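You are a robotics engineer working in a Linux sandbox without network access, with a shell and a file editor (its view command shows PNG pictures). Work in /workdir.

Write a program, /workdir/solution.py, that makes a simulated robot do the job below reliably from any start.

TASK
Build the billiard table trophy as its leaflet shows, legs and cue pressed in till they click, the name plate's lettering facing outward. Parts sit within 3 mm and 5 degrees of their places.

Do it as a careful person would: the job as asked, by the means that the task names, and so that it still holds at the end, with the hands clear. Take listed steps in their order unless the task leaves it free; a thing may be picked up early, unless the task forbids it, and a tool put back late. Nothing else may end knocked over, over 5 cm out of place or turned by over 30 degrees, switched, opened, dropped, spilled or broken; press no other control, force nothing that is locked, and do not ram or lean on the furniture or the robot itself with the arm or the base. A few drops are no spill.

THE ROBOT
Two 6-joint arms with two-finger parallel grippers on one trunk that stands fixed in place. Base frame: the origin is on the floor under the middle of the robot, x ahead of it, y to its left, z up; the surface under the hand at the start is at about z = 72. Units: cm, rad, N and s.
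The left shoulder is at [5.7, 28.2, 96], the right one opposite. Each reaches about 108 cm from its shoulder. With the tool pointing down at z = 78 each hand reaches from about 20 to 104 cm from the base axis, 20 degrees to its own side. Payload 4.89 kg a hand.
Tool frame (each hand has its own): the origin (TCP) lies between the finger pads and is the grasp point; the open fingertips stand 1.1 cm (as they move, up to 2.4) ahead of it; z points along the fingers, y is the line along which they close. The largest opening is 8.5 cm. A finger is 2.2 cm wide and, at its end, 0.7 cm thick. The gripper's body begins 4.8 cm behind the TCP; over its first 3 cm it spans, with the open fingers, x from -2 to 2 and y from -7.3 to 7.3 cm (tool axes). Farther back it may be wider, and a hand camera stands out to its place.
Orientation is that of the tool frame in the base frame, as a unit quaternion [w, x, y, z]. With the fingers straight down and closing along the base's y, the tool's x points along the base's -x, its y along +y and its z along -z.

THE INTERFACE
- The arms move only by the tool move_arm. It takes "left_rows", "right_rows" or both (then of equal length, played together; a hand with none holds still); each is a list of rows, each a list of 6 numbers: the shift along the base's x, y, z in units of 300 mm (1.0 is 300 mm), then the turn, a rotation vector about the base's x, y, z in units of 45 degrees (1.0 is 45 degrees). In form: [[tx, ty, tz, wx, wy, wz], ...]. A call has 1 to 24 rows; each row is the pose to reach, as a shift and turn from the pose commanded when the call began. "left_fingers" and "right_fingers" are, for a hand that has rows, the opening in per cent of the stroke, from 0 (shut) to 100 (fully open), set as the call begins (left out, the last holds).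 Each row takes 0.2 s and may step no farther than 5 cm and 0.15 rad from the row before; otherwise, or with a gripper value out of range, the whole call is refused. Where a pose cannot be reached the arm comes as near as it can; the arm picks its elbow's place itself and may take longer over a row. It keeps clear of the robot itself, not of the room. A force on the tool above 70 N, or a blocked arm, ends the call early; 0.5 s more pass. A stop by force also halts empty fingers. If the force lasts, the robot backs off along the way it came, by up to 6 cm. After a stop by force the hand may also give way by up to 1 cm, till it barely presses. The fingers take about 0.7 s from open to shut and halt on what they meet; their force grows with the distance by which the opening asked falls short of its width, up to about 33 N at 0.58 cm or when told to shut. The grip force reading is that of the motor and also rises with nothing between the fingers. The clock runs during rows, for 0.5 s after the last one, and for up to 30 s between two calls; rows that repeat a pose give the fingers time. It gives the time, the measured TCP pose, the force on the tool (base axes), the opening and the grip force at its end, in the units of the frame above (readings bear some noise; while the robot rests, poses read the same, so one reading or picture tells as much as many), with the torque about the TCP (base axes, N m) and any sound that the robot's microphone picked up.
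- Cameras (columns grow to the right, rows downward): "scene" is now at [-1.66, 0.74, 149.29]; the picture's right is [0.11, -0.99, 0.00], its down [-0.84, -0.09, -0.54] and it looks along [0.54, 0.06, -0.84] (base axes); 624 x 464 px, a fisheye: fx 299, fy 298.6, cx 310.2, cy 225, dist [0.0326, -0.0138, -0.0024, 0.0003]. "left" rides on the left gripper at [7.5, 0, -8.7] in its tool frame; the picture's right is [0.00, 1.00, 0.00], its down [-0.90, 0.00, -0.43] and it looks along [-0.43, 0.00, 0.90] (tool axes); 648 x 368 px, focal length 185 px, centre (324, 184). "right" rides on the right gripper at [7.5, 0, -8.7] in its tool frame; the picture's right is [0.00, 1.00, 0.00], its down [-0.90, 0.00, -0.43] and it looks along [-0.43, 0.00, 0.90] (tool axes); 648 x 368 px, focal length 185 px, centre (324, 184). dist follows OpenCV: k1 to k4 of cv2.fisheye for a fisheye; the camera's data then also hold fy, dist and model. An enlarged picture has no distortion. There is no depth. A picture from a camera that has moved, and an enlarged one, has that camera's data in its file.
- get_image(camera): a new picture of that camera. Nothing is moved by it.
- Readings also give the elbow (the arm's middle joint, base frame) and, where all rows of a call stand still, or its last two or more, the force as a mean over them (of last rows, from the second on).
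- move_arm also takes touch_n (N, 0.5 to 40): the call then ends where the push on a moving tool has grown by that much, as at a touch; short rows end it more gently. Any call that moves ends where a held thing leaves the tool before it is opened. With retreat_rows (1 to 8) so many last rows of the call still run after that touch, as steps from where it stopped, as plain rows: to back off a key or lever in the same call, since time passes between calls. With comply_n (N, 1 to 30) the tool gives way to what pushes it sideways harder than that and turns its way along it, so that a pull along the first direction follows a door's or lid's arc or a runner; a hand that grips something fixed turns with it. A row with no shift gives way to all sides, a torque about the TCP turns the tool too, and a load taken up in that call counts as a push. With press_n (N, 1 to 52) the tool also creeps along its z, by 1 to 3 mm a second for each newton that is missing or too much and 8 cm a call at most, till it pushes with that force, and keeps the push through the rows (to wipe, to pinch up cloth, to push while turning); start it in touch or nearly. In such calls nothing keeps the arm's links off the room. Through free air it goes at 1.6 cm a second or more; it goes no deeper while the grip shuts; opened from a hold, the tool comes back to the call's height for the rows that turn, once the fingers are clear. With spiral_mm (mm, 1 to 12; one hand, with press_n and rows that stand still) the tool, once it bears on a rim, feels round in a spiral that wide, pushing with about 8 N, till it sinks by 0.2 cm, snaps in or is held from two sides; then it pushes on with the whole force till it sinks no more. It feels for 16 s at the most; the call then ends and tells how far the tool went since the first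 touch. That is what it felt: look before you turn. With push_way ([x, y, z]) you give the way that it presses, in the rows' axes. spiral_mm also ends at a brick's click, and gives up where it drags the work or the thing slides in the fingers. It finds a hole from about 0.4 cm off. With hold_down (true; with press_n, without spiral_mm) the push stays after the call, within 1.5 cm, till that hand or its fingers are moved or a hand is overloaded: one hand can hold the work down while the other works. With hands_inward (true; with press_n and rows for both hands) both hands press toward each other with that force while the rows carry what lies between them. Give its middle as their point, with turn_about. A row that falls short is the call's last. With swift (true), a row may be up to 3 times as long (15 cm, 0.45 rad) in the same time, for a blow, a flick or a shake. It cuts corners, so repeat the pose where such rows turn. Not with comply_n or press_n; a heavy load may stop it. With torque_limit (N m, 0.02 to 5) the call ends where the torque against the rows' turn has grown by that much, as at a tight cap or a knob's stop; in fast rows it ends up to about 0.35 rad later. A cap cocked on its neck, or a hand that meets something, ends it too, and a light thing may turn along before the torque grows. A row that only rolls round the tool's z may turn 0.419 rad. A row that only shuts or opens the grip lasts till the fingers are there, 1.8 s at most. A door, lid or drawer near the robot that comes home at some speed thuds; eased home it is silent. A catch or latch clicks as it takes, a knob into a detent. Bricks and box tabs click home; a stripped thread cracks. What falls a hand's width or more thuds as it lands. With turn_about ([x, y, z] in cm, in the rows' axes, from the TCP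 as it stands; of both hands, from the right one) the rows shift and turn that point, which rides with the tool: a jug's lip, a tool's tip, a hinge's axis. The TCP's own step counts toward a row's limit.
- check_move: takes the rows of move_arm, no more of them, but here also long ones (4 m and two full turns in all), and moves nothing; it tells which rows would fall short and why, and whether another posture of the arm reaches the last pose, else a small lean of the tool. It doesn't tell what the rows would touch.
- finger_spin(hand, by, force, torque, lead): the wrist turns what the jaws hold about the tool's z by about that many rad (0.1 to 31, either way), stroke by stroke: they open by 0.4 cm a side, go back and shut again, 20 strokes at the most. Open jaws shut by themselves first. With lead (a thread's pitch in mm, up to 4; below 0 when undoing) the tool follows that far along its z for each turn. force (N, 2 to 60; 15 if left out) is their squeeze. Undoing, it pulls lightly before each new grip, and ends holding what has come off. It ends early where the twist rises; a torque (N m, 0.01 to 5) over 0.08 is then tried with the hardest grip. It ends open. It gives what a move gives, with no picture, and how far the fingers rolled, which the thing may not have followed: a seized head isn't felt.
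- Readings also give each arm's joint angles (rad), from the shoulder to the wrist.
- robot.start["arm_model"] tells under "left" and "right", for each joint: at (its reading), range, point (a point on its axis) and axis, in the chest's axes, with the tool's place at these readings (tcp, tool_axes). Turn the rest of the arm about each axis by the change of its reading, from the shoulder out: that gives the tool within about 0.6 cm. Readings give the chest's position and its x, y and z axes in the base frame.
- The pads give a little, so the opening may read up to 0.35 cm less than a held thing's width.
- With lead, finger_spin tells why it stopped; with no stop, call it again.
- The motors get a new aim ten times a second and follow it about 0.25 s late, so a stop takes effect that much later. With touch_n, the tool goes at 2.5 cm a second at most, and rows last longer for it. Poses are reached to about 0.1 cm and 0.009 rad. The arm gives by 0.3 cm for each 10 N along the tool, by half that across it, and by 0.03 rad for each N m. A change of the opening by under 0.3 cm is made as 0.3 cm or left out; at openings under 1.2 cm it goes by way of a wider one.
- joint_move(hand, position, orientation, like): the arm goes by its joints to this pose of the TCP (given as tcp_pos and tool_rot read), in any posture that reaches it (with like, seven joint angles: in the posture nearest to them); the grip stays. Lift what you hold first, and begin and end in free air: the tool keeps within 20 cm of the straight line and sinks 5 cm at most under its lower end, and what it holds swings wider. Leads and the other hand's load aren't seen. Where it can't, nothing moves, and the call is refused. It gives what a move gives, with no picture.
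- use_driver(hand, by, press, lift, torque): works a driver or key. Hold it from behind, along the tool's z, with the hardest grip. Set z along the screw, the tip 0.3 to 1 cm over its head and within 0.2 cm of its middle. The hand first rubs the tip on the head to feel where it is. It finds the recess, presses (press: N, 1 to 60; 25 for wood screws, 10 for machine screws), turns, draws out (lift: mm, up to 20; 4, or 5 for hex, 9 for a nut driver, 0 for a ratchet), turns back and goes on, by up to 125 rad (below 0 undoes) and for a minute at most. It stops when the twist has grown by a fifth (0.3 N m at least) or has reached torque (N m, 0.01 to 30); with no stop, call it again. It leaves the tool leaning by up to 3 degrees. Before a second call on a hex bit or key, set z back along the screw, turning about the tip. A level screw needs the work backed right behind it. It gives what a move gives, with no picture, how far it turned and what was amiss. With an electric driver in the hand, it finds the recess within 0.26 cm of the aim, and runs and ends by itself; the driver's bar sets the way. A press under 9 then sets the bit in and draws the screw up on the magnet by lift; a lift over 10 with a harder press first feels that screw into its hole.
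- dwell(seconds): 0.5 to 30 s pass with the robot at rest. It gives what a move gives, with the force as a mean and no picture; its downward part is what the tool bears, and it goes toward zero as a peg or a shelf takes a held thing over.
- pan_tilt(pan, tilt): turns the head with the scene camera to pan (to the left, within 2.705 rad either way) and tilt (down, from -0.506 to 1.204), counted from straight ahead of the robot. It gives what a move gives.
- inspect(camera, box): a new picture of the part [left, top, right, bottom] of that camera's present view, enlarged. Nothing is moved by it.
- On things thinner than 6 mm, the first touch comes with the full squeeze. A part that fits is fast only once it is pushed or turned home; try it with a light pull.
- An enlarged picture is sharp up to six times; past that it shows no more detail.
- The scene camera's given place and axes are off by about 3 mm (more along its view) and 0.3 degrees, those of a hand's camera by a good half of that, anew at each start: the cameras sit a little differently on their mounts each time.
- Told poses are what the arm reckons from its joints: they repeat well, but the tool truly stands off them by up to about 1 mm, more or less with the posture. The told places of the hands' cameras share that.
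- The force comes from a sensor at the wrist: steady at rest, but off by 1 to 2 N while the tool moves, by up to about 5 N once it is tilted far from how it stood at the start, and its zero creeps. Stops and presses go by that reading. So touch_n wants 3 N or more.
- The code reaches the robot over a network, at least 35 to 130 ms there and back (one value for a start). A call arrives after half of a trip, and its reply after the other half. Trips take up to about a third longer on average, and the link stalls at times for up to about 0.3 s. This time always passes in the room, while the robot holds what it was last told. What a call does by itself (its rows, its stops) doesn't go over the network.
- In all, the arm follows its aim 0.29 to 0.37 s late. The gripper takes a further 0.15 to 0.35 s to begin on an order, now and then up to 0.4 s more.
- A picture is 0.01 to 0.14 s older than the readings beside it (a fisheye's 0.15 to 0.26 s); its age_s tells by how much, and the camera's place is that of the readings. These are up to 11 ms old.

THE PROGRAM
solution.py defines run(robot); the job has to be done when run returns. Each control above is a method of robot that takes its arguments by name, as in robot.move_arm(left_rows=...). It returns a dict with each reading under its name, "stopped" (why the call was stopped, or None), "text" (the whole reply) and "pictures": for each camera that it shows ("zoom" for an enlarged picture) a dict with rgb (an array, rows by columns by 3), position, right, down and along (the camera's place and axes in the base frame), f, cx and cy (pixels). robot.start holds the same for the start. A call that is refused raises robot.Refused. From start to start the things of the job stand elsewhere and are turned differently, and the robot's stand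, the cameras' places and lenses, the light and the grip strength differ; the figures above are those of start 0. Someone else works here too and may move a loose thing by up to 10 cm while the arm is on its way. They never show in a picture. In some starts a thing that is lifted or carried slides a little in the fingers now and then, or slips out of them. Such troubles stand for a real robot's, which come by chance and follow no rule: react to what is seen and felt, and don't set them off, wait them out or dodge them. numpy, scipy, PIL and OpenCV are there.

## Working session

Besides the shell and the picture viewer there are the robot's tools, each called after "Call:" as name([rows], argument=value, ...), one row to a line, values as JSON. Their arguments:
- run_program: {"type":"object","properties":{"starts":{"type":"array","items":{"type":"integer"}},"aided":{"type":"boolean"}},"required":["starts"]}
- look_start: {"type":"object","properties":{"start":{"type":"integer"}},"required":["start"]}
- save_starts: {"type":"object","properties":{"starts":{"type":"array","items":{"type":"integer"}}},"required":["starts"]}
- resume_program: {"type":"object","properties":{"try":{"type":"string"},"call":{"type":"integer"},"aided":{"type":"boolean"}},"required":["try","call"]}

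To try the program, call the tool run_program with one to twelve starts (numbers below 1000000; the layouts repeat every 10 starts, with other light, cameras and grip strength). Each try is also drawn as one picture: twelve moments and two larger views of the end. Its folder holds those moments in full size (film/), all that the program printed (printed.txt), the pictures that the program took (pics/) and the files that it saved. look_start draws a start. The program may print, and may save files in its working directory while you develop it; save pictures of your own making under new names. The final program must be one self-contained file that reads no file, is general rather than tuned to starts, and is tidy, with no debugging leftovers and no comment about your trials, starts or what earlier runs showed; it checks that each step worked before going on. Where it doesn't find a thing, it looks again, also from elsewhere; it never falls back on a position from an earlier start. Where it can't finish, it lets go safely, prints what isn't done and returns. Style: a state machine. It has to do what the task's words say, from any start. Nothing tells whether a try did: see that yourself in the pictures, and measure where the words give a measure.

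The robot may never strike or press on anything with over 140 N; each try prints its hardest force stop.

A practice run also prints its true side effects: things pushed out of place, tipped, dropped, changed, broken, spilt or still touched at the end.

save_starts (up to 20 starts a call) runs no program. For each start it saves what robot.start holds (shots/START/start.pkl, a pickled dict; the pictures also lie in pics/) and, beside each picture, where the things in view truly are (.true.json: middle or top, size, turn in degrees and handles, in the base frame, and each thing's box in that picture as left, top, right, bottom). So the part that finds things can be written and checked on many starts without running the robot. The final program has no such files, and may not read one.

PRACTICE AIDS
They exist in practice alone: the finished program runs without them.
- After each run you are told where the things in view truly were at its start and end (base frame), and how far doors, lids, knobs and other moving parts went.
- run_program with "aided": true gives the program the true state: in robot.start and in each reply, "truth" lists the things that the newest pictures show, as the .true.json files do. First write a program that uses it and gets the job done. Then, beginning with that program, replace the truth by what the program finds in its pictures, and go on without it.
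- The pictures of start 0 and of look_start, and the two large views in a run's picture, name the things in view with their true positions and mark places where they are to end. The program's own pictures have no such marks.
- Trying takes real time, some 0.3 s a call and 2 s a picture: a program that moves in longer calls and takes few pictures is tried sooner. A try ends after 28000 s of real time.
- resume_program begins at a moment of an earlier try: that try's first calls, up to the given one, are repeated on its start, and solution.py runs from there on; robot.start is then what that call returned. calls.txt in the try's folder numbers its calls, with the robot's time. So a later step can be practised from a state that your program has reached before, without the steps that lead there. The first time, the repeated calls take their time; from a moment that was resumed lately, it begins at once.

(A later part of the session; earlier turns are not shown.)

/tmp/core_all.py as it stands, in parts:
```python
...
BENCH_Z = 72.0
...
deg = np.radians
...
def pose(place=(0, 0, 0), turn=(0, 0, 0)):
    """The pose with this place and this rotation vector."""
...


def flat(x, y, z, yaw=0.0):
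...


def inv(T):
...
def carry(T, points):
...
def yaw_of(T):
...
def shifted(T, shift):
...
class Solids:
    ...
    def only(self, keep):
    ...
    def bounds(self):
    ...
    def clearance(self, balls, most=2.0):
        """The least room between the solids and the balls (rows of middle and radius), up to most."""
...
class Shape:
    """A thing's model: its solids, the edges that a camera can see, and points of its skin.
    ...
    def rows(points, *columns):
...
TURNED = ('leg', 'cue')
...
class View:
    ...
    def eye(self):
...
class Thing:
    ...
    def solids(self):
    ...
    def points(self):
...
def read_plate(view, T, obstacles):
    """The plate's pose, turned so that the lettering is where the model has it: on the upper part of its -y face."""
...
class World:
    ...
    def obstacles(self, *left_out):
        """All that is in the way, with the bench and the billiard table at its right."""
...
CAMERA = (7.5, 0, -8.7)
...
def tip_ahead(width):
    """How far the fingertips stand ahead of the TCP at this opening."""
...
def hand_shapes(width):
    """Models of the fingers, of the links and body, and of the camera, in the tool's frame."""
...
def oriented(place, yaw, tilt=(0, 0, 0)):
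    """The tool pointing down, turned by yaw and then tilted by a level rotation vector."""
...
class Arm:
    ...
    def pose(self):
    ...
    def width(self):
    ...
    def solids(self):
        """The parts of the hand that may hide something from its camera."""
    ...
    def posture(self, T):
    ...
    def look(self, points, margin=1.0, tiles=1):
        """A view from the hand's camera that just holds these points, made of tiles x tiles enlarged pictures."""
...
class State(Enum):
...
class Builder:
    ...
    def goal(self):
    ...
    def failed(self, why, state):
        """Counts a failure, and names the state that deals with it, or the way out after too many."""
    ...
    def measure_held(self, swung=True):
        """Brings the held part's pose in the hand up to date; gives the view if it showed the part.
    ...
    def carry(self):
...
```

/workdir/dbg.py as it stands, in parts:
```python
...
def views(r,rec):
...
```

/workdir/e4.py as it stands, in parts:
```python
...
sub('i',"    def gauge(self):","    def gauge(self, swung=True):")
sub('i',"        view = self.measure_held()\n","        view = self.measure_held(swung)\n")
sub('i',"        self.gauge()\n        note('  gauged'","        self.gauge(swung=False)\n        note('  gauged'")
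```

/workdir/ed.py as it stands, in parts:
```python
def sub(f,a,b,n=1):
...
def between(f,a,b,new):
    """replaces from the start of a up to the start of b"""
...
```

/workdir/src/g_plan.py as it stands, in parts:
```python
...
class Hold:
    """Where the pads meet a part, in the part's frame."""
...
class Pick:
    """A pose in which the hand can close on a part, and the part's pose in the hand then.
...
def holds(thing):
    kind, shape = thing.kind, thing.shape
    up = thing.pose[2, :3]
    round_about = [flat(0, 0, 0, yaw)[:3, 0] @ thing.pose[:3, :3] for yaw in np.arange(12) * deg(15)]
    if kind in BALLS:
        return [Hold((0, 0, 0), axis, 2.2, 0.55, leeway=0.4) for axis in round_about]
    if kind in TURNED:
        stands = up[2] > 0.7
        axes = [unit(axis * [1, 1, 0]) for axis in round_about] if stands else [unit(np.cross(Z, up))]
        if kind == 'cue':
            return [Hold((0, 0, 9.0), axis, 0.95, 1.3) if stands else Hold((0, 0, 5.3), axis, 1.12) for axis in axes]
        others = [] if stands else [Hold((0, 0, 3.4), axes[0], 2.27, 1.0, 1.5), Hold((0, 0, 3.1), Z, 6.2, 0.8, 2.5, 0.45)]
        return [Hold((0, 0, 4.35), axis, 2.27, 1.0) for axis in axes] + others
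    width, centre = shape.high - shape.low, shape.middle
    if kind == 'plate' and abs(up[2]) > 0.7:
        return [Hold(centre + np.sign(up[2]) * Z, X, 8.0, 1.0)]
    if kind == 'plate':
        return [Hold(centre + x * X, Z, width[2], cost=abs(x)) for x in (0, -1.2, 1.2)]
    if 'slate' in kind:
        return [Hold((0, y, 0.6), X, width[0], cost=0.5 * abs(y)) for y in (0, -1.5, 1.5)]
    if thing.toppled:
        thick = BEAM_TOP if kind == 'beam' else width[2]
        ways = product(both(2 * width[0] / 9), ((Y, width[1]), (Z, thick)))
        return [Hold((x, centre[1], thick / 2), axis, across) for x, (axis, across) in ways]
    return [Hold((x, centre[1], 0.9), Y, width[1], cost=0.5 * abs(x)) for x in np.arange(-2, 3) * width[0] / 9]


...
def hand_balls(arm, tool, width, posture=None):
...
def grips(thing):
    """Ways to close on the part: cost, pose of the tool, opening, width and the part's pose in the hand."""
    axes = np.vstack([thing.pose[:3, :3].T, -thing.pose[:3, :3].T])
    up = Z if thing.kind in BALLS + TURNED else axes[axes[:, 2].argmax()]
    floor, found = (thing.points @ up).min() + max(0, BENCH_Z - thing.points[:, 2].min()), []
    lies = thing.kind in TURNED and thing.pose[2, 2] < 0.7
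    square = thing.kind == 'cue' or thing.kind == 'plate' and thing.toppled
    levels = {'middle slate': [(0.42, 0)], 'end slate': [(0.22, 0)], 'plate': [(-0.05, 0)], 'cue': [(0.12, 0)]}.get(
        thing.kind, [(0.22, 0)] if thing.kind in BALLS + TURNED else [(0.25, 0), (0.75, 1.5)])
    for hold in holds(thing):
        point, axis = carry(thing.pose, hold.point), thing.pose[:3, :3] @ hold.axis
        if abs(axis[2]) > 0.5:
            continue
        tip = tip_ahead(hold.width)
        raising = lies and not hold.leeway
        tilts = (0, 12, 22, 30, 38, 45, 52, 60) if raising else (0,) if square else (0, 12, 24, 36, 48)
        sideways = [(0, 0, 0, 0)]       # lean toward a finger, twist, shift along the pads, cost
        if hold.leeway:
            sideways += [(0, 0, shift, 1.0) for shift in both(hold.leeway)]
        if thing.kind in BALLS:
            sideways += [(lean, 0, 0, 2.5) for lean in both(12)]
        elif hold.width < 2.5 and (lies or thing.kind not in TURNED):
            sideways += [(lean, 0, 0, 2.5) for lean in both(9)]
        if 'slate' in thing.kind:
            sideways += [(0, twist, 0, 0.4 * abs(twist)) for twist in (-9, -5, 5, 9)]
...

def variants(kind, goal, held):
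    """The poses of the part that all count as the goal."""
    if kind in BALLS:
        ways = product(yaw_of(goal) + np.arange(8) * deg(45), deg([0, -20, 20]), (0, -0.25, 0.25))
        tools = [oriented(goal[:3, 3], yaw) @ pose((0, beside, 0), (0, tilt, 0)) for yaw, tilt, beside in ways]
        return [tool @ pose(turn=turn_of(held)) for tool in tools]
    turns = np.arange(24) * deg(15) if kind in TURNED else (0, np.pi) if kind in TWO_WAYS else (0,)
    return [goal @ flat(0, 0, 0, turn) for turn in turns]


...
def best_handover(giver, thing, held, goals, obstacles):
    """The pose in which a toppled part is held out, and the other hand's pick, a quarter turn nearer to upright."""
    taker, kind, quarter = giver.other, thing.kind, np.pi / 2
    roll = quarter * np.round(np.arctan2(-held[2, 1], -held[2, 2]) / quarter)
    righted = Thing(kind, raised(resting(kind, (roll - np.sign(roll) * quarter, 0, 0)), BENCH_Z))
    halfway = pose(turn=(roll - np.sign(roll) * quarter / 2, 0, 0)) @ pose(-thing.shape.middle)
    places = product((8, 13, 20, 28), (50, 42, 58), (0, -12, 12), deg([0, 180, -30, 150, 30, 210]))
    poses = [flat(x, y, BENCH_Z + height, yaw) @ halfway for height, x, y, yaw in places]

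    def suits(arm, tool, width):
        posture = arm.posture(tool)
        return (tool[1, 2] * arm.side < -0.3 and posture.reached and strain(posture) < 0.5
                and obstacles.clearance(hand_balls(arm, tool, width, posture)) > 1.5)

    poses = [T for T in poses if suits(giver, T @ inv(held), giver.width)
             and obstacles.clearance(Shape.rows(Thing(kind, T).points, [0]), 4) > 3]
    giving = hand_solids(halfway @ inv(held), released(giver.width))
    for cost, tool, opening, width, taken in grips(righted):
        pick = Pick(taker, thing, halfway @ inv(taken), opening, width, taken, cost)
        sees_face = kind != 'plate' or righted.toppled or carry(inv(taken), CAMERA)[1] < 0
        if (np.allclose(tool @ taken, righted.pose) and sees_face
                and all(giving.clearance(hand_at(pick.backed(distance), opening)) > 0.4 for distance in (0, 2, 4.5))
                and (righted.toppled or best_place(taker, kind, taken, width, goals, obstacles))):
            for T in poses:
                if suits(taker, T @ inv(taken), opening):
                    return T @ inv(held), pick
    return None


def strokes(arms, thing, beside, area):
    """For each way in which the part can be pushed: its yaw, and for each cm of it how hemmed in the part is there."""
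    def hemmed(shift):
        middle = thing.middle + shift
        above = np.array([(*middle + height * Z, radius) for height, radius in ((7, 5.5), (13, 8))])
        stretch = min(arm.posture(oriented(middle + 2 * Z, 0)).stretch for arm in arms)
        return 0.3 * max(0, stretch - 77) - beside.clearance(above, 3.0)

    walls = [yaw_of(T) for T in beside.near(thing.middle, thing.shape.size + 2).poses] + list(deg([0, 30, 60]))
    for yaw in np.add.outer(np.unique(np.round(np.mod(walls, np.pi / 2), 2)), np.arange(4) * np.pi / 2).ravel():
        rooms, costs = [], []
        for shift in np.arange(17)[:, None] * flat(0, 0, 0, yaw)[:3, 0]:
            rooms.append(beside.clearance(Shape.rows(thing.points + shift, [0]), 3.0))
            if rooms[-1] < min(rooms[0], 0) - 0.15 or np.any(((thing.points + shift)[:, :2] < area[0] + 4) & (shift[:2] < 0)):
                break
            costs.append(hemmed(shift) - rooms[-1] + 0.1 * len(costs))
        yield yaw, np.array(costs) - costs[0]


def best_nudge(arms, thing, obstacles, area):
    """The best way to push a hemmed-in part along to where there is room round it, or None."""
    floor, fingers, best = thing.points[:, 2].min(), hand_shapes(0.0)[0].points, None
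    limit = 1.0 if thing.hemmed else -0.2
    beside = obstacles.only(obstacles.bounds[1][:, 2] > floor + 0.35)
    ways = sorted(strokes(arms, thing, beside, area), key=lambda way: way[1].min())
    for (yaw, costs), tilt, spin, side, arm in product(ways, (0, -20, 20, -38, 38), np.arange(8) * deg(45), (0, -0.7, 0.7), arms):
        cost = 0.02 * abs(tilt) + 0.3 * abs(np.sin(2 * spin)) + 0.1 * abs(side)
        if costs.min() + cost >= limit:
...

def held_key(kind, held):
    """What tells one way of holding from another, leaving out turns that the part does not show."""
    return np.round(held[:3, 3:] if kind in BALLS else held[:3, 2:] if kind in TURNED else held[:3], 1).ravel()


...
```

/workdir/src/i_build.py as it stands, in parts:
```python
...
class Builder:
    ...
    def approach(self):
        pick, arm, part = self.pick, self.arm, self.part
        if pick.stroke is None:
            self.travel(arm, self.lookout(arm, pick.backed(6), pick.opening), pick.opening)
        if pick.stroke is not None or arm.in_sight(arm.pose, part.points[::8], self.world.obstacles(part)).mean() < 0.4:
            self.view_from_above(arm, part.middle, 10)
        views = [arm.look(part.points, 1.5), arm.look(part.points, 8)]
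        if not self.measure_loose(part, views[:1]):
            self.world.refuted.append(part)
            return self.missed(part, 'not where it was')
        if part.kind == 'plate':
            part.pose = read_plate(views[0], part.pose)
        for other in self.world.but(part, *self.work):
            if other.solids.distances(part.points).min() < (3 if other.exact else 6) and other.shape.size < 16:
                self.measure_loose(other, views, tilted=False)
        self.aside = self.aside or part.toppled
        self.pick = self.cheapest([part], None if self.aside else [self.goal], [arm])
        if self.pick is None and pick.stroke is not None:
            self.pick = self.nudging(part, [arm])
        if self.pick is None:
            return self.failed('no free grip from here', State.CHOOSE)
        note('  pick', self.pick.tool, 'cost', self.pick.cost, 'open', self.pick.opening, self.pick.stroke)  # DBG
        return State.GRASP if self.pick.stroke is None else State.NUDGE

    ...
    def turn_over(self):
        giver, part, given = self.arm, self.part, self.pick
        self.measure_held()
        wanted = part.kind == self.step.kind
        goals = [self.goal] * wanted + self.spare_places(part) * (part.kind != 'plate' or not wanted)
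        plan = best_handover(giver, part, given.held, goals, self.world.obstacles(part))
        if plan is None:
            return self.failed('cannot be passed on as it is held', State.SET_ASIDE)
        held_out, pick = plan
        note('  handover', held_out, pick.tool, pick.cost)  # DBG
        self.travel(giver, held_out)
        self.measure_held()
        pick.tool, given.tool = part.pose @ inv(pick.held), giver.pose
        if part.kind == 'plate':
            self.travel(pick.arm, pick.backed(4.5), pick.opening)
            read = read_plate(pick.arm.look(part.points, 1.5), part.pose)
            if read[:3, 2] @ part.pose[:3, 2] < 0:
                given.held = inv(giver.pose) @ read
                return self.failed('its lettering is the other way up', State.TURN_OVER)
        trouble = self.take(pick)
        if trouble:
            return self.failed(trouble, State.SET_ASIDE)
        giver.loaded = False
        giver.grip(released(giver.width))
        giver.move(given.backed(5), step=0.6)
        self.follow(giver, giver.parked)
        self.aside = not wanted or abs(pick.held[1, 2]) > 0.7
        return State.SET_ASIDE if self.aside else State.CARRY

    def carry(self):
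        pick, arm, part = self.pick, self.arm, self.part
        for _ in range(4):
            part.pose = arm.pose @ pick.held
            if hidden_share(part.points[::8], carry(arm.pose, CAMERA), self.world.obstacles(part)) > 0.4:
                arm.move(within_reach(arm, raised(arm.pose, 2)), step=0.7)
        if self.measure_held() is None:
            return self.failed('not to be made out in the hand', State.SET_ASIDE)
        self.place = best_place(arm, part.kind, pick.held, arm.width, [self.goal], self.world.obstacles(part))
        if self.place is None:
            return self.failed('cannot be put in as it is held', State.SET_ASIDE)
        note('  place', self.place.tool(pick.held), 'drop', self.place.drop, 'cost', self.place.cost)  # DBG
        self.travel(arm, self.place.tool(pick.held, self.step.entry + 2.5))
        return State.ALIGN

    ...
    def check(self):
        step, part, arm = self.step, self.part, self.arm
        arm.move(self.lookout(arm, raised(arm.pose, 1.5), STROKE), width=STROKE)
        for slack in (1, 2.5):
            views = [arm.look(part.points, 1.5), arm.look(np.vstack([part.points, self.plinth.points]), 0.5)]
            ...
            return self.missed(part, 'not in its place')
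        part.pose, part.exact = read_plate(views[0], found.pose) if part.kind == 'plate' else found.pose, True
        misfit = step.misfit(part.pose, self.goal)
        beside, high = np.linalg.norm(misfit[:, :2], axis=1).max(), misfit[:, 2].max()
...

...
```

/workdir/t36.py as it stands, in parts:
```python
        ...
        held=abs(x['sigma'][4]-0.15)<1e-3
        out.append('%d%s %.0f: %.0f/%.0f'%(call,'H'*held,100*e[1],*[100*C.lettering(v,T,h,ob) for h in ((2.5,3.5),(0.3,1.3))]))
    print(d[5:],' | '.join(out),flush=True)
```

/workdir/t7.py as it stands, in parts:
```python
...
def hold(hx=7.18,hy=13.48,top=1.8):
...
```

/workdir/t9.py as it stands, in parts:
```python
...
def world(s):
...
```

```bash
cd /workdir; sed -i "s/'H'\*held/'H'*bool(held)/" t36.py; time timeout 550 python3 t36.py 2>&1 | cut -c1-260
```

```text
020_start10 
020_start13 
020_start14 
020_start15 578 -54: 18/0 | 585 -75: 18/0 | 588H -73: 18/0 | 591H -73: 18/0 | 598H -82: 19/0 | 599 -98: 15/0 | 600 -98: 19/0 | 603H -99: 21/0 | 604 -28: 2/13 | 605 -65: 16/16 | 607H -68: 16/16 | 608 27: 2/24 | 609 2: 0/0 | 626 -100: 19/0
020_start16 625 -54: 19/0 | 630 -75: 18/0 | 633H -73: 19/0 | 636H -73: 18/0 | 641H -88: 21/0 | 647 -48: 17/0 | 652 -11: 0/0
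020_start17 716 -54: 20/0 | 722 -76: 19/0 | 725H -73: 19/0 | 728H -73: 19/0 | 733H -89: 20/0 | 739 -49: 19/0 | 744 -11: 0/0
020_start18 633 -52: 17/0 | 640 -74: 19/0 | 643H -73: 18/0 | 646H -72: 18/0 | 652H -88: 21/0 | 653 -98: 17/0 | 659 -47: 16/0 | 664 -12: 0/0
020_start19 651 -53: 19/0 | 658 -75: 19/0 | 661H -73: 20/0 | 664H -72: 19/0 | 670H -88: 20/0 | 676 -47: 18/0 | 681 -13: 0/0
021_start20 608 -29: 16/0 | 615 -76: 19/0 | 618H -74: 19/0 | 621H -74: 18/0 | 629H -89: 21/0 | 635 -53: 19/0 | 640 -15: 0/0
021_start21 
021_start22 599 -28: 13/0 | 603 -75: 17/0 | 606H -91: 10/0 | 609H -73: 18/0 | 617H -88: 20/0 | 623 -53: 18/0 | 628 -12: 0/0
021_start23 689 -29: 13/0 | 693 -74: 19/0 | 696H -73: 19/0 | 713 -23: 17/0 | 720 -72: 20/0 | 723H -78: 18/0 | 725H -74: 17/0 | 732H -74: 18/0 | 741H -87: 18/0 | 744H -71: 17/0 | 751H -71: 18/0 | 758H -87: 20/0 | 764 -45: 16/0 | 769 -11: 0/0
021_start24 
021_start30 574 -28: 12/0 | 581 -74: 17/0 | 584H -72: 18/0 | 587H -72: 16/0 | 595H -87: 19/0 | 601 -48: 16/0 | 606 -13: 0/0
024_start30 749 -28: 12/0 | 753 -75: 18/0 | 780 -97: 0/0 | 785 26: 0/0 | 796 -98: 0/0 | 803 20: 0/0 | 813 -99: 0/0 | 817 21: 0/0 | 827 -96: 0/0 | 834 24: 0/0 | 843 97: 0/0 | 847 94: 0/0 | 857 96: 0/0 | 864 93: 0/0
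025_start30 575 -28: 12/0 | 582 -75: 18/0 | 608 -91: 0/0 | 615 83: 0/0 | 626 92: 0/0 | 630 83: 0/0 | 633H 83: 0/0 | 635H 83: 0/0 | 638H 83: 0/0 | 642H 82: 0/0 | 651 -60: 19/0 | 677 -92: 0/18 | 684 -83: 17/0 | 687H -86: 18/0
027_start25 550 -29: 12/0 | 554 -76: 18/0 | 557H -74: 19/0 | 560H -74: 17/0 | 566H -87: 19/0 | 572 -53: 18/0 | 577 -17: 0/0
027_start26 638 -28: 16/0 | 643 -76: 19/0 | 646H -73: 19/0 | 649H -73: 18/0 | 657H -88: 21/0 | 663 -47: 18/0 | 668 -10: 0/0
027_start27 672 -27: 15/0 | 676 -76: 19/0 | 679H -74: 19/0 | 682H -74: 18/0 | 687H -88: 21/0 | 693 -45: 17/0 | 698 -10: 0/0
027_start28 762 -29: 15/0 | 767 -77: 19/0 | 770H -75: 20/0 | 773H -75: 18/0 | 779H -87: 20/0 | 785 -49: 18/0 | 790 -15: 0/0
027_start29 672 -29: 14/0 | 677 -76: 19/0 | 680H -74: 20/0 | 683H -74: 19/0 | 690H -87: 19/0 | 696 -48: 17/0 | 701 -14: 0/0
027_start31 629 -29: 14/0 | 633 -75: 18/0 | 636H -75: 19/0 | 639H -75: 19/0 | 647H -88: 20/0 | 653 -50: 17/0 | 658 -14: 0/0
027_start32 590 -28: 13/0 | 597 -75: 16/0 | 600H -69: 16/0 | 603H -73: 18/0 | 610H -88: 22/0 | 616 -53: 19/0 | 621 -13: 0/0
027_start33 685 -28: 14/0 | 689 -75: 19/0 | 692H -73: 19/0 | 695H -73: 18/0 | 703H -88: 20/0 | 709 -48: 18/0 | 714 -12: 0/0
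027_start34 706 -30: 13/0 | 713 -76: 18/0 | 716H -75: 19/0 | 719H -75: 17/0 | 727H -88: 19/0 | 733 -54: 18/0 | 738 -14: 0/0
027_start40 589 -29: 14/0 | 596 -77: 18/0 | 599H -75: 19/0 | 602H -74: 17/0 | 610H -88: 20/0 | 616 -49: 17/0 | 621 -15: 0/0
029_start35 558 -28: 13/0 | 565 -76: 16/0 | 568H -74: 20/0 | 571H -73: 19/0 | 580H -81: 18/0 | 586 -49: 18/0 | 591 -13: 0/0
029_start36 676 -29: 13/0 | 680 -76: 18/0 | 683H -74: 18/0 | 686H -74: 18/0 | 694H -88: 20/0 | 700 -48: 17/0 | 705 -11: 0/0
029_start38 640 -29: 16/0 | 646 -76: 19/0 | 649H -74: 20/0 | 652H -74: 18/0 | 660H -89: 21/0 | 666 -49: 18/0 | 671 -13: 0/0
029_start39 593 -29: 16/0 | 599 -74: 20/0 | 602H -72: 19/0 | 605H -72: 20/0 | 611H -88: 20/0 | 617 -51: 18/0 | 622 -15: 0/0
029_start41 629 -28: 13/0 | 633 -75: 18/0 | 636H -74: 19/0 | 691 -53: 0/18 | 699 -71: 0/0 | 702H -71: 0/0 | 706H -71: 0/0 | 714H -72: 0/0 | 720 -46: 0/0 | 726 25: 0/0 | 736H -56: 0/12 | 740H -57: 0/19 | 748H -63: 0/0 | 754 -36: 0/0
029_start42 661 -29: 14/0 | 668 -75: 19/0 | 690 -35: 16/0 | 694 -76: 18/0 | 697H -73: 19/0 | 700H -73: 18/0 | 708H -88: 21/0 | 714 -49: 17/0 | 719 -11: 0/0
029_start43 622 -29: 13/0 | 626 -76: 17/0 | 629H -75: 18/0 | 632H -75: 17/0 | 640H -87: 19/0 | 646 -50: 16/0 | 651 -13: 0/0
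029_start44 581 -28: 12/0 | 586 -75: 18/0 | 589H -73: 17/0 | 592H -72: 16/0 | 597H -87: 19/0 | 603 -52: 17/0 | 608 -13: 0/0
029_start45 596 -27: 12/0 | 600 -75: 15/0 | 603H -73: 17/0 | 606H -73: 18/0 | 611H -87: 19/0 | 617 -47: 16/0 | 622 -11: 0/0
029_start46 633 -27: 15/0 | 640 -74: 17/0 | 643H -74: 19/0 | 646H -73: 18/0 | 651H -88: 20/0 | 657 -47: 18/0 | 662 -11: 0/0
029_start47 650 -29: 16/0 | 654 -77: 19/0 | 657H -74: 19/0 | 680 -97: 0/18 | 774 -95: 19/0 | 815 -96: 0/18 | 914 -97: 0/18 | 996 -95: 21/0 | 1037 -97: 20/0 | 1074 -96: 21/0 | 1143 -96: 21/0 | 1186 -96: 0/0
real	0m12.448s
user	0m11.065s
sys	0m1.350s
```

```bash
cd /workdir; for r in 029_start41 029_start42 029_start47 021_start23; do echo "--- $r"; awk '/CHOOSE name plate/{f=1} f{print; n++} n>26{exit}' runs/$r/log.txt | cut -c1-190; done
```

```text
--- 029_start41
625 1013.7 == CHOOSE name plate
625 1013.7   pick left plate (79.96 27.63 75.64 | -179.9 12.4 179.8) cost 3.08
625 1013.7 == APPROACH 
629 1019.8   turned 0.95
629 1019.8   near plate (79.90 27.64 72.22 | 0.5 -0.0 -90.3) merit 0.82 moved [-0.    0.02 -0.19] free 0.79 [-0.    0.   -0.05]
629 1019.8   lettering (2.5, 3.5) 0.16
629 1019.8   pick (79.95 27.64 75.45 | -180.0 12.5 179.7) cost 3.08 open 8.53 None
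629 1019.8 == GRASP 
633 1026.4   there 0.73 0.58 [ 0.01 -0.05  0.1 ]
634 1028.5   down (0.03 -0.02 -0.04 | 0.1 -0.2 0.3) width 8.00 8.00 27.20 [0.1, 0.3, 0.4]
635 1030.7 == CARRY 
636 1030.7   held 0 [0.91 0.9  0.9 ] (-0.01 0.09 -0.14 | -0.2 -0.4 -0.5)
636 1030.7   place (61.00 5.19 76.29 | -179.8 11.8 176.7) drop 0 cost 0.08
637 1035.0     HEARD thud
637 1035.0     STOP stopped in row 14 (left hand): the held thing left the tool; the commanded pose is now the measured one [0.5, 0.0, -0.5] [0.0, 0.06, -0.01]
637 1035.0 !! it moved in the fingers
637 1035.0 == RECOVER 
639 1038.3 !! slipped out of the fingers
639 1038.3 == SEARCH 
639 1038.3   vantage [78.93 26.65 72.  ] left (79.67 28.51 86.00 | -180.0 0.0 -111.5)
649 1041.7   found plate (79.33 21.45 72.00 | 0.1 -0.0 180.0) 0.40
649 1041.7 == CHOOSE name plate
649 1041.7 == STUDY 
653 1054.4   studied 0.18 0.40
653 1054.4   rested (81.74 21.52 72.00 | -0.1 -0.0 -0.1) 0.13
653 1054.4   study plate (82.17 21.11 70.38 | 0.0 1.0 0.2) 0.40 moved [ 2.88 -0.34 -1.61] 3.14
653 1054.4 == SEARCH 
--- 029_start42
657 1045.8 == CHOOSE name plate
657 1045.8   pick left plate (77.68 20.66 75.50 | 180.0 12.4 -179.6) cost 3.14
657 1045.8 == APPROACH 
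661 1051.4   turned 0.99
661 1051.4   near plate (77.57 20.67 72.24 | 0.3 0.0 -89.5) merit 0.75 moved [-0.04  0.02 -0.04] free 0.77 [-0.01 -0.   -0.02]
661 1051.4   lettering (2.5, 3.5) 0.17
661 1051.4   pick (77.63 20.67 75.46 | 180.0 12.3 -179.5) cost 3.14 open 8.53 None
661 1051.4 == GRASP 
668 1061.2   there 0.73 0.58 [0.03 0.01 0.07]
669 1063.3   down (-0.03 0.10 -0.05 | 0.1 0.1 -0.1) width 8.00 8.00 44.10 [0.8, -1.0, 2.4]
670 1065.2     STOP stopped in row 7 (left hand): the held thing left the tool; the commanded pose is now the measured one [0.5, 1.2, 2.1] [0.24, 0.12, 0.03]
670 1065.2 !! it moved in the fingers
670 1065.2 == RECOVER 
672 1067.8     STOP stopped in row 4 (left hand): the held thing left the tool; the commanded pose is now the measured one [0.8, -1.2, 1.7] [0.19, 0.15, 0.03]
672 1067.8 !! slipped out of the fingers
672 1067.8 == SEARCH 
672 1067.8   vantage [77.54 20.84 72.  ] left (79.53 20.63 86.00 | 180.0 0.0 173.9)
682 1069.5   found plate (77.75 18.77 73.55 | -5.5 -2.3 88.5) 0.50
682 1069.5 == CHOOSE name plate
682 1069.5 == STUDY 
686 1079.8   studied 0.65 0.77
686 1079.8   rested (77.65 18.79 73.77 | 0.0 0.1 -91.8) 0.44
686 1079.8   study plate (77.62 18.76 72.27 | -2.6 0.5 -91.9) 0.77 moved [ 0.14  0.04 -1.28] 3.14
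686 1079.8 == CHOOSE name plate
686 1079.8   pick left plate (77.84 18.72 75.49 | 179.5 9.4 178.0) cost 3.18
686 1079.8 == APPROACH 
690 1085.5   turned 0.81
--- 029_start47
646 1044.5 == CHOOSE name plate
646 1044.5   pick left plate (79.84 17.44 75.56 | -179.9 12.1 -179.9) cost 3.21
646 1044.5 == APPROACH 
650 1050.3   turned 0.96
650 1050.3   near plate (79.78 17.44 72.31 | 0.1 -0.1 -89.9) merit 0.70 moved [ 0.01  0.01 -0.02] free 0.71 [-0.  0. -0.]
650 1050.3   lettering (2.5, 3.5) 0.19
650 1050.3   pick (79.85 17.45 75.54 | -179.9 12.1 -179.9) cost 3.21 open 8.53 None
650 1050.3 == GRASP 
654 1056.7   there 0.65 0.58 [0.01 0.04 0.02]
655 1058.8   down (-0.01 -0.03 -0.01 | 0.1 -0.0 0.0) width 8.01 8.00 37.90 [0.3, -0.7, 1.0]
656 1060.9 == CARRY 
657 1060.9   held 0 [0.88 0.89 0.9 ] (-0.01 0.06 -0.09 | 0.1 -0.9 -0.0)
657 1060.9   place (61.76 -5.51 76.40 | 179.8 11.0 -179.6) drop 0 cost 0.11
659 1068.7     HEARD thud
659 1068.7     STOP stopped in row 6 (left hand): the held thing left the tool; the commanded pose is now the measured one [-0.1, -0.6, 1.1] [0.14, 0.01, 0.04]
659 1068.7 !! it moved in the fingers
659 1068.7 == RECOVER 
661 1072.0 !! slipped out of the fingers
661 1072.0 == SEARCH 
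661 1072.0   vantage [61.69 -5.46 72.  ] right (63.55 -4.72 86.00 | -180.0 0.0 -158.3)
672 1082.3   found plate (65.34 -5.39 74.68 | -90.0 0.1 90.1) 0.87
672 1082.3 == CHOOSE name plate
672 1082.3 == STUDY 
676 1093.0   studied 0.92 0.93
676 1093.0   rested (65.33 -5.38 74.76 | -90.0 0.0 90.3) 0.84
676 1093.0   study plate (65.33 -5.38 74.76 | -90.0 0.0 90.3) 0.84 moved [-0.01  0.    0.08] 0.00
676 1093.0 == CHOOSE name plate
--- 021_start23
685 1038.9 == CHOOSE name plate
685 1038.9   pick left plate (80.20 24.98 75.61 | 179.9 12.0 179.6) cost 3.03
685 1038.9 == APPROACH 
689 1044.6   near plate (80.25 25.02 72.26 | 0.3 0.1 -90.2) merit 0.73 moved [ 0.11  0.03 -0.11] free 0.73 [-0.01 -0.   -0.03]
689 1044.6   lettering (2.5, 3.5) 0.17
689 1044.6   pick (80.32 25.01 75.50 | 179.9 12.0 179.8) cost 3.03 open 8.53 None
689 1044.6 == GRASP 
693 1051.0   there 0.75 0.58 [-0.   -0.01  0.11]
694 1053.3   down (-0.03 -0.00 -0.08 | -0.4 -0.2 0.4) width 8.01 8.00 28.70 [0.0, -1.5, 2.4]
695 1055.4 == CARRY 
696 1055.4   held 0 [0.91 0.91 0.91] (-0.00 0.04 -0.15 | 0.6 -0.5 -0.3)
696 1055.4   place (61.96 4.65 76.33 | 179.3 11.1 179.5) drop 0 cost 0.09
697 1057.8     STOP stopped in row 4 (left hand): the held thing left the tool; the commanded pose is now the measured one
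697 1057.8 !! it moved in the fingers
697 1057.8 == RECOVER 
699 1061.1 !! slipped out of the fingers
699 1061.1 == SEARCH 
709 1062.4   found plate (80.32 24.96 72.43 | 0.2 1.0 -93.1) 0.51
709 1062.4 == CHOOSE name plate
709 1062.4   pick left plate (80.38 24.90 75.66 | 178.9 12.0 176.7) cost 3.03
709 1062.4 == APPROACH 
713 1066.6   near plate (80.40 25.01 72.40 | 0.2 1.1 -93.5) merit 0.57 moved [ 0.08  0.05 -0.03] free 0.68 [-0.02 -0.02  0.32]
713 1066.6   lettering (2.5, 3.5) 0.20
713 1066.6   pick (80.39 24.82 75.95 | 174.4 11.9 176.9) cost 3.02 open 8.53 None
713 1066.6 == GRASP 
720 1076.3   there 0.63 0.63 [ 0.1  -0.03  0.2 ]
721 1078.4   down (-0.01 -0.04 -0.07 | -0.2 0.0 0.1) width 8.16 8.00 29.10 [-1.1, 0.7, 1.7]
```

```bash
cd /workdir; for d in runs/01[6-9]* runs/02[0179]*; do s=$(grep -E "slipped|slid" $d/printed.txt 2>/dev/null | cut -d: -f1,2 | sed 's/ out of the fingers//; s/it has //; s/ in the fingers//' | tr '\n' ';'); echo "${d:5} $s"; done
```

```text
016_start0 right slate: slipped;
016_start1 rear left leg: slipped;
016_start2 rear beam: slipped;right slate: slipped;rear rail: slipped;
016_start4 
017_start5 
017_start6 
017_start7 
017_start8 front beam: slipped;
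018_start5 
018_start6 
018_start7 
018_start9 
019_start7 
020_start10 
020_start13 rear right leg: slipped;
020_start14 
020_start15 name plate: slid;
020_start16 
020_start17 rear right leg: slipped;rear right leg: slipped;middle slate: slipped;
020_start18 
020_start19 
021_start20 
021_start21 front right leg: slipped;front beam: slipped;
021_start22 
021_start23 right slate: slipped;middle slate: slipped;front rail: slipped;name plate: slipped;
021_start24 
021_start30 
027_start25 
027_start26 
027_start27 
027_start28 
027_start29 front left leg: slid;front beam: slipped;right slate: slipped;middle slate: slipped;
027_start31 
027_start32 
027_start33 left slate: slipped;left rail: slipped;
027_start34 front rail: slipped;
027_start40 
029_start35 
029_start36 rear right leg: slipped;
029_start37 
029_start38 
029_start39 
029_start41 name plate: slipped;
029_start42 rear beam: slipped;name plate: slipped;
029_start43 
029_start44 
029_start45 
029_start46 
029_start47 name plate: slipped;
```

```bash
cd /workdir; awk '$1>=676 && $1<=830' runs/029_start47/log.txt | cut -c1-170; grep -E "camera right|work q" runs/029_start47/log.txt | head -2
```

```text
676 1093.0   studied 0.92 0.93
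676 1093.0   rested (65.33 -5.38 74.76 | -90.0 0.0 90.3) 0.84
676 1093.0   study plate (65.33 -5.38 74.76 | -90.0 0.0 90.3) 0.84 moved [-0.01  0.    0.08] 0.00
676 1093.0 == CHOOSE name plate
676 1093.0   pick left plate (61.30 -10.51 77.48 | 180.0 38.0 -179.4) cost -1.96
676 1093.0 !! the plate has to be moved first
676 1093.0 == APPROACH 
680 1111.8   turned 0.97
680 1111.8   near plate (65.24 -5.41 74.77 | -90.2 -0.1 90.4) merit 0.73 moved [-0.09 -0.03  0.  ] free 0.76 [ 0.01  0.   -0.05]
680 1111.8   lettering (2.5, 3.5) 0.04
680 1111.8   lettering (0.3, 1.3) 0.20
680 1111.8   pick (61.21 -10.54 77.48 | 180.0 38.0 -179.4) cost -1.83 open 0.00 [-0.16 16.3   0.  ]
680 1111.8 == NUDGE 
680 1111.8   route 3 top 85.59 lack 0.53 (61.21 -10.54 82.48 | 180.0 38.0 -179.4)
688 1144.7   nudge force [-0.4, 0.0, 0.7]
688 1144.7   nudged [-0.12 16.3   0.  ] 0.04 [-0.4, 0.0, 0.7]
689 1147.8 == SEARCH 
689 1147.8   vantage [63.23 10.88 72.  ] left (63.35 8.89 86.00 | 180.0 0.0 93.3)
699 1152.5   found plate (63.37 7.85 74.76 | -103.0 0.7 -0.1) 0.50
699 1152.5 == CHOOSE name plate
699 1152.5 == STUDY 
703 1163.9   studied 0.36 0.43
703 1163.9   rested (64.57 10.68 72.16 | -90.0 0.0 -179.7) 0.34
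703 1163.9   study plate (63.82 10.74 73.61 | -89.6 -4.7 -179.8) 0.43 moved [ 0.46 -0.84 -0.72] 3.13
703 1163.9 == SEARCH 
703 1163.9   vantage [63.37  9.69 72.  ] left (65.27 9.08 86.00 | 180.0 0.0 162.4)
713 1169.9   found plate (63.73 7.00 73.87 | -102.6 -6.3 1.9) 0.46
713 1169.9 == CHOOSE name plate
713 1169.9 == STUDY 
717 1179.6   studied 0.40 0.41
717 1179.6   rested (64.50 6.90 72.16 | -90.0 -0.0 0.3) 0.25
717 1179.6   study plate (63.87 6.95 73.90 | -102.1 -1.7 0.7) 0.40 moved [ 0.15 -0.05  0.04] 0.08
717 1179.6 == SEARCH 
717 1179.6   vantage [63.71  8.85 72.  ] left (61.85 8.11 86.00 | 180.0 0.0 21.7)
727 1182.1   found plate (64.26 6.90 73.32 | -89.9 -0.4 0.4) 0.48
727 1182.1 == CHOOSE name plate
727 1182.1 == STUDY 
731 1193.4   studied 0.24 0.17
731 1193.4   rested (64.57 6.88 72.14 | -90.0 0.0 0.1) 0.21
731 1193.4   study plate (64.57 6.88 72.14 | -90.0 0.0 0.1) 0.21 moved [ 0.31 -0.02 -1.19] 0.01
731 1193.4 == SEARCH 
731 1193.4   vantage [64.25  8.79 72.  ] left (64.32 6.79 86.00 | 180.0 0.0 91.8)
741 1199.5   found plate (66.91 7.14 73.53 | -110.0 -0.9 0.6) 0.45
741 1199.5 == CHOOSE name plate
741 1199.5 == STUDY 
745 1211.2   studied 0.22 0.24
745 1211.2   rested (67.07 6.87 72.15 | -90.0 0.0 -0.1) 0.18
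745 1211.2   study plate (67.07 6.87 72.15 | -90.0 0.0 -0.1) 0.18 moved [ 0.18 -0.16 -0.74] 0.35
745 1211.2 == SEARCH 
745 1211.2   vantage [66.9   8.92 72.  ] left (65.05 8.15 86.00 | 180.0 0.0 22.6)
756 1222.0   doubt plate (63.00 10.65 72.97 | -78.1 -3.0 179.7) 0.39
756 1222.0   doubt plate (63.59 10.64 72.88 | -77.3 -3.3 -179.7) 0.38
756 1222.0   doubt plate (64.10 7.03 74.10 | -102.0 12.7 -2.3) 0.36
756 1222.0   doubt plate (64.68 6.87 72.16 | -90.0 0.0 0.2) 0.29
756 1222.0 == CHOOSE name plate
756 1222.0 !! not found
756 1222.0 == SURVEY 
767 1234.1    ple(63 -5 75)92
767 1234.1 == CHOOSE name plate
767 1234.1 == STUDY 
771 1248.3   studied 0.80 0.73
771 1248.3   rested (61.46 -5.14 74.79 | -90.0 0.0 -89.9) 0.66
771 1248.3   study plate (61.46 -5.14 74.79 | -90.0 0.0 -89.9) 0.66 moved [ 0.11 -0.04 -0.01] 0.16
771 1248.3 == CHOOSE name plate
771 1248.3   pick left plate (61.21 -10.26 77.51 | 180.0 38.0 -179.4) cost -2.35
771 1248.3 !! the plate has to be moved first
771 1248.3 == APPROACH 
774 1260.0   turned 1.03
774 1260.0   near plate (61.55 -5.13 74.78 | -90.0 -0.0 -90.2) merit 0.62 moved [ 0.09 -0.   -0.01] free 0.63 [ 0.01  0.   -0.  ]
774 1260.0   lettering (2.5, 3.5) 0.21
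774 1260.0   pick (61.30 -10.26 77.51 | 180.0 38.0 -179.4) cost -2.41 open 0.00 [-0.16 16.3   0.  ]
774 1260.0 == NUDGE 
785 1295.6   nudge force [-0.4, -0.1, 0.6]
785 1295.6   nudged [-0.13 16.32 -0.  ] -0.02 [-0.4, -0.1, 0.6]
786 1298.7 == SEARCH 
786 1298.7   vantage [63.31 11.18 72.  ] left (63.80 3.47 85.84 | 180.0 -25.0 93.6)
797 1306.0   doubt plate (74.28 10.88 72.04 | -0.9 -0.0 0.0) 0.35
797 1306.0   doubt plate (74.61 10.89 72.04 | 0.8 -0.0 -180.0) 0.35
797 1306.0   doubt plate (63.90 10.89 72.04 | 0.7 -0.0 -179.9) 0.34
797 1306.0   doubt plate (76.95 10.89 72.05 | -0.9 -0.0 0.1) 0.34
797 1306.0 == CHOOSE name plate
797 1306.0 !! not found
797 1306.0 == SURVEY 
808 1317.3    ple(63 -5 75)91
808 1317.3 == CHOOSE name plate
808 1317.3 == STUDY 
812 1331.3   studied 0.76 0.75
812 1331.3   rested (65.25 -5.11 74.76 | -90.0 0.0 90.3) 0.72
812 1331.3   study plate (65.25 -5.11 74.76 | -90.0 0.0 90.3) 0.72 moved [ 0.06 -0.05 -0.02] 0.15
812 1331.3 == CHOOSE name plate
812 1331.3   pick left plate (61.22 -10.24 77.49 | 180.0 38.0 -179.4) cost -2.38
812 1331.3 !! the plate has to be moved first
812 1331.3 == APPROACH 
815 1343.6   turned 0.95
815 1343.6   near plate (65.36 -5.11 74.75 | -90.0 0.0 89.7) merit 0.66 moved [ 0.11  0.02 -0.01] free 0.64 [ 0.01  0.   -0.01]
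815 1343.6   lettering (2.5, 3.5) 0.07
815 1343.6   pick (61.33 -10.22 77.47 | 180.0 38.0 -179.4) cost -2.48 open 0.00 [-0.16 16.3   0.  ]
815 1343.6 == NUDGE 
822 1374.9   nudge force [-1.0, 0.9, 0.3]
822 1374.9   nudged [-0.14 16.35  0.  ] 0.02 [-1.0, 0.9, 0.3]
823 1378.0 == SEARCH 
823 1378.0   vantage [63.33 11.25 72.  ] right (64.61 10.78 83.84 | -180.0 -25.0 -147.0)
 28  78.4   camera right (-0.13 0.12 0.18 | -0.0 0.0 0.0) (68.12 -5.28 72.03 | -0.0 0.0 -90.0) [0.99 0.99 0.87 0.99]
 46 109.3   work q 0.96 moved (0.05 0.02 -0.01 | 0.0 -0.1 0.0)
```

```bash
cd /workdir; cat > e17.py <<'EOF'
from ed import *
# plate reading
sub('i',"part.pose = read_plate(views[0], part.pose)\n","part.pose = read_plate(views[0], part.pose, self.world.obstacles(part))\n")
sub('i',"read = read_plate(pick.arm.look(part.points, 1.5), part.pose)\n","read = read_plate(pick.arm.look(part.points, 1.5), part.pose, self.world.obstacles(part))\n")
sub('i',"""        part.pose, part.exact = read_plate(views[0], found.pose) if part.kind == 'plate' else found.pose, True
""","""        part.pose, part.exact = found.pose, True
        if part.kind == 'plate':
            part.pose = read_plate(views[0], part.pose, self.world.obstacles(part))
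""")
sub('i',"""        if self.measure_held() is None:
            return self.failed('not to be made out in the hand', State.SET_ASIDE)
""","""        view = self.measure_held()
        if view is None:
            return self.failed('not to be made out in the hand', State.SET_ASIDE)
        if part.kind == 'plate':
            before, pick.held = pick.held, inv(arm.pose) @ read_plate(view, part.pose, self.world.obstacles(part))
            if before[:3, 2] @ pick.held[:3, 2] < 0:
                return self.failed('its lettering is the other way up', State.TURN_OVER)
""")
sub('g',"""    turns = np.arange(24) * deg(15) if kind in TURNED""","""    if kind == 'plate' and goal[2, 2] > 0.7 and goal[2, 3] > BENCH_Z + 0.5 and not shows_lettering(held):
        return []
    turns = np.arange(24) * deg(15) if kind in TURNED""")
sub('g',"""def variants(kind, goal, held):
    \"\"\"The poses of the part that all count as the goal.\"\"\"
""","""def shows_lettering(held):
    \"\"\"Whether the hand's camera is on the lettered side of a plate that is held so.\"\"\"
    return carry(inv(held), CAMERA)[1] < 0


def variants(kind, goal, held):
    \"\"\"The poses of the part that all count as the goal; the plate goes into its slot only with the lettering in sight.\"\"\"
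""")
sub('g',"righted.toppled or carry(inv(taken), CAMERA)[1] < 0","righted.toppled or shows_lettering(taken)")
# ends grip on a lying plate
sub('g',"""        return [Hold(centre + x * X, Z, width[2], cost=abs(x)) for x in (0, -1.2, 1.2)]
""","""        by_ends = [Hold(centre + z * Z, X, 8.0, cost=4 + abs(z)) for z in (0, -0.5, 0.5)]
        return [Hold(centre + x * X, Z, width[2], cost=abs(x)) for x in (0, -1.2, 1.2)] + by_ends
""")
sub('g',"""    square = thing.kind == 'cue' or thing.kind == 'plate' and thing.toppled
""","")
sub('g',"""        raising = lies and not hold.leeway
""","""        raising = lies and not hold.leeway
        square = thing.kind == 'cue' or thing.kind == 'plate' and hold.axis is Z
""")
# nudges
sub('g',"""    walls = [yaw_of(T)""","""    body = np.vstack([thing.points, thing.points + 0.9 * Z])
    walls = [yaw_of(T)""")
sub('g',"rooms.append(beside.clearance(Shape.rows(thing.points + shift, [0]), 3.0))","rooms.append(beside.clearance(Shape.rows(body + shift, [0]), 3.0))")
between('g',"def best_nudge(","def held_key(",'''def behind(thing, tool, way, side):
    """The tool's pose, shifted so that the shut fingers stand just behind the part, and the cost of pushing from there."""
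    fingers = hand_shapes(0.0)[0].points
    tool = shifted(tool, side * np.cross(Z, way) + (thing.points[:, 2].min() + 0.3 - carry(tool, fingers)[:, 2].min()) * Z)
    while thing.solids.clearance(Shape.rows(carry(tool, fingers), [0])) < -0.1:
        tool = shifted(tool, -0.3 * way)
    tips = carry(tool, fingers[fingers[:, 2] > tip_ahead(0.0) - 1])
    cost = 0.5 * max(0, (tips @ way).max() - (thing.points @ way).min())        # beside the part, the fingers wedge it
    while thing.solids.clearance(Shape.rows(carry(tool, fingers), [0])) < 0.35:
        tool = shifted(tool, -0.3 * way)
    return tool, cost


def on_top(thing, tool, way, side):
    """The tool's pose, shifted so that the shut fingers rest on the leading half of a thin part, to drag it."""
    tips, ahead = carry(tool, hand_shapes(0.0)[0].points), thing.points @ way
    spot = thing.middle + (0.4 + side / 2) * (thing.points[ahead > ahead.max() - 0.3].mean(0) - thing.middle)
    spot[2] = thing.points[:, 2].max()
    return shifted(tool, spot - tips[tips[:, 2] < tips[:, 2].min() + 0.01].mean(0)), 0.0


def best_nudge(arms, thing, obstacles, area):
    """The best way to slide a hemmed-in part along to where there is room round it, or None."""
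    best, limit = None, 1.0 if thing.hemmed else -0.2
    beside = obstacles.only(obstacles.bounds[1][:, 2] > thing.points[:, 2].min() + 0.35)
    ways = sorted(strokes(arms, thing, obstacles, beside, area), key=lambda way: way[1].min())
    for (yaw, costs), tilt, spin, side, arm in product(ways, (0, -20, 20, -38, 38, -55, 55), np.arange(8) * deg(45), (0, -0.7, 0.7), arms):
        cost = 0.02 * abs(tilt) + 0.3 * abs(np.sin(2 * spin)) + 0.1 * abs(side)
        if costs.min() + cost >= limit or abs(tilt) > 40 and not thing.thin:
            continue
        way = flat(0, 0, 0, yaw)[:3, 0]
        tool = oriented(thing.middle, yaw + spin) @ pose(turn=(0, deg(tilt), 0)) @ pose(-tip_ahead(0.0) * Z)
        if not arm.posture(tool).reached:
            continue
        tool, more = (on_top if thing.thin else behind)(thing, tool, way, side)
        path = [shifted(tool, lift * (-tool[:3, 2])) for lift in (5, 2.5)] + [shifted(tool, length * way) for length in range(costs.argmin() + 1)]
        free = list(takewhile(lambda T: arm.posture(T).reached and beside.clearance(hand_balls(arm, T, 0.0), 0.3) > 0.15, path))
        if len(free) > 4:
            length = 2 + costs[2:len(free) - 2].argmin()
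            if costs[length] + cost + more < limit:
                best = Pick(arm, thing, tool, 0.0, 0.0, np.eye(4), costs[length] + cost + more, (length + 0.3) * way)
                limit = best.cost
    return best


''')
EOF
grep -n "def backed" -A5 src/g_plan.py
```

```text
32:    def backed(self, distance):
33-        """The tool's pose so far back on the way in: upward, but keeping the part between the fingers."""
34-        closing = self.tool[:3, 1]
35-        return shifted(self.tool, distance * unit(Z - closing * closing[2]))
36-
37-
```

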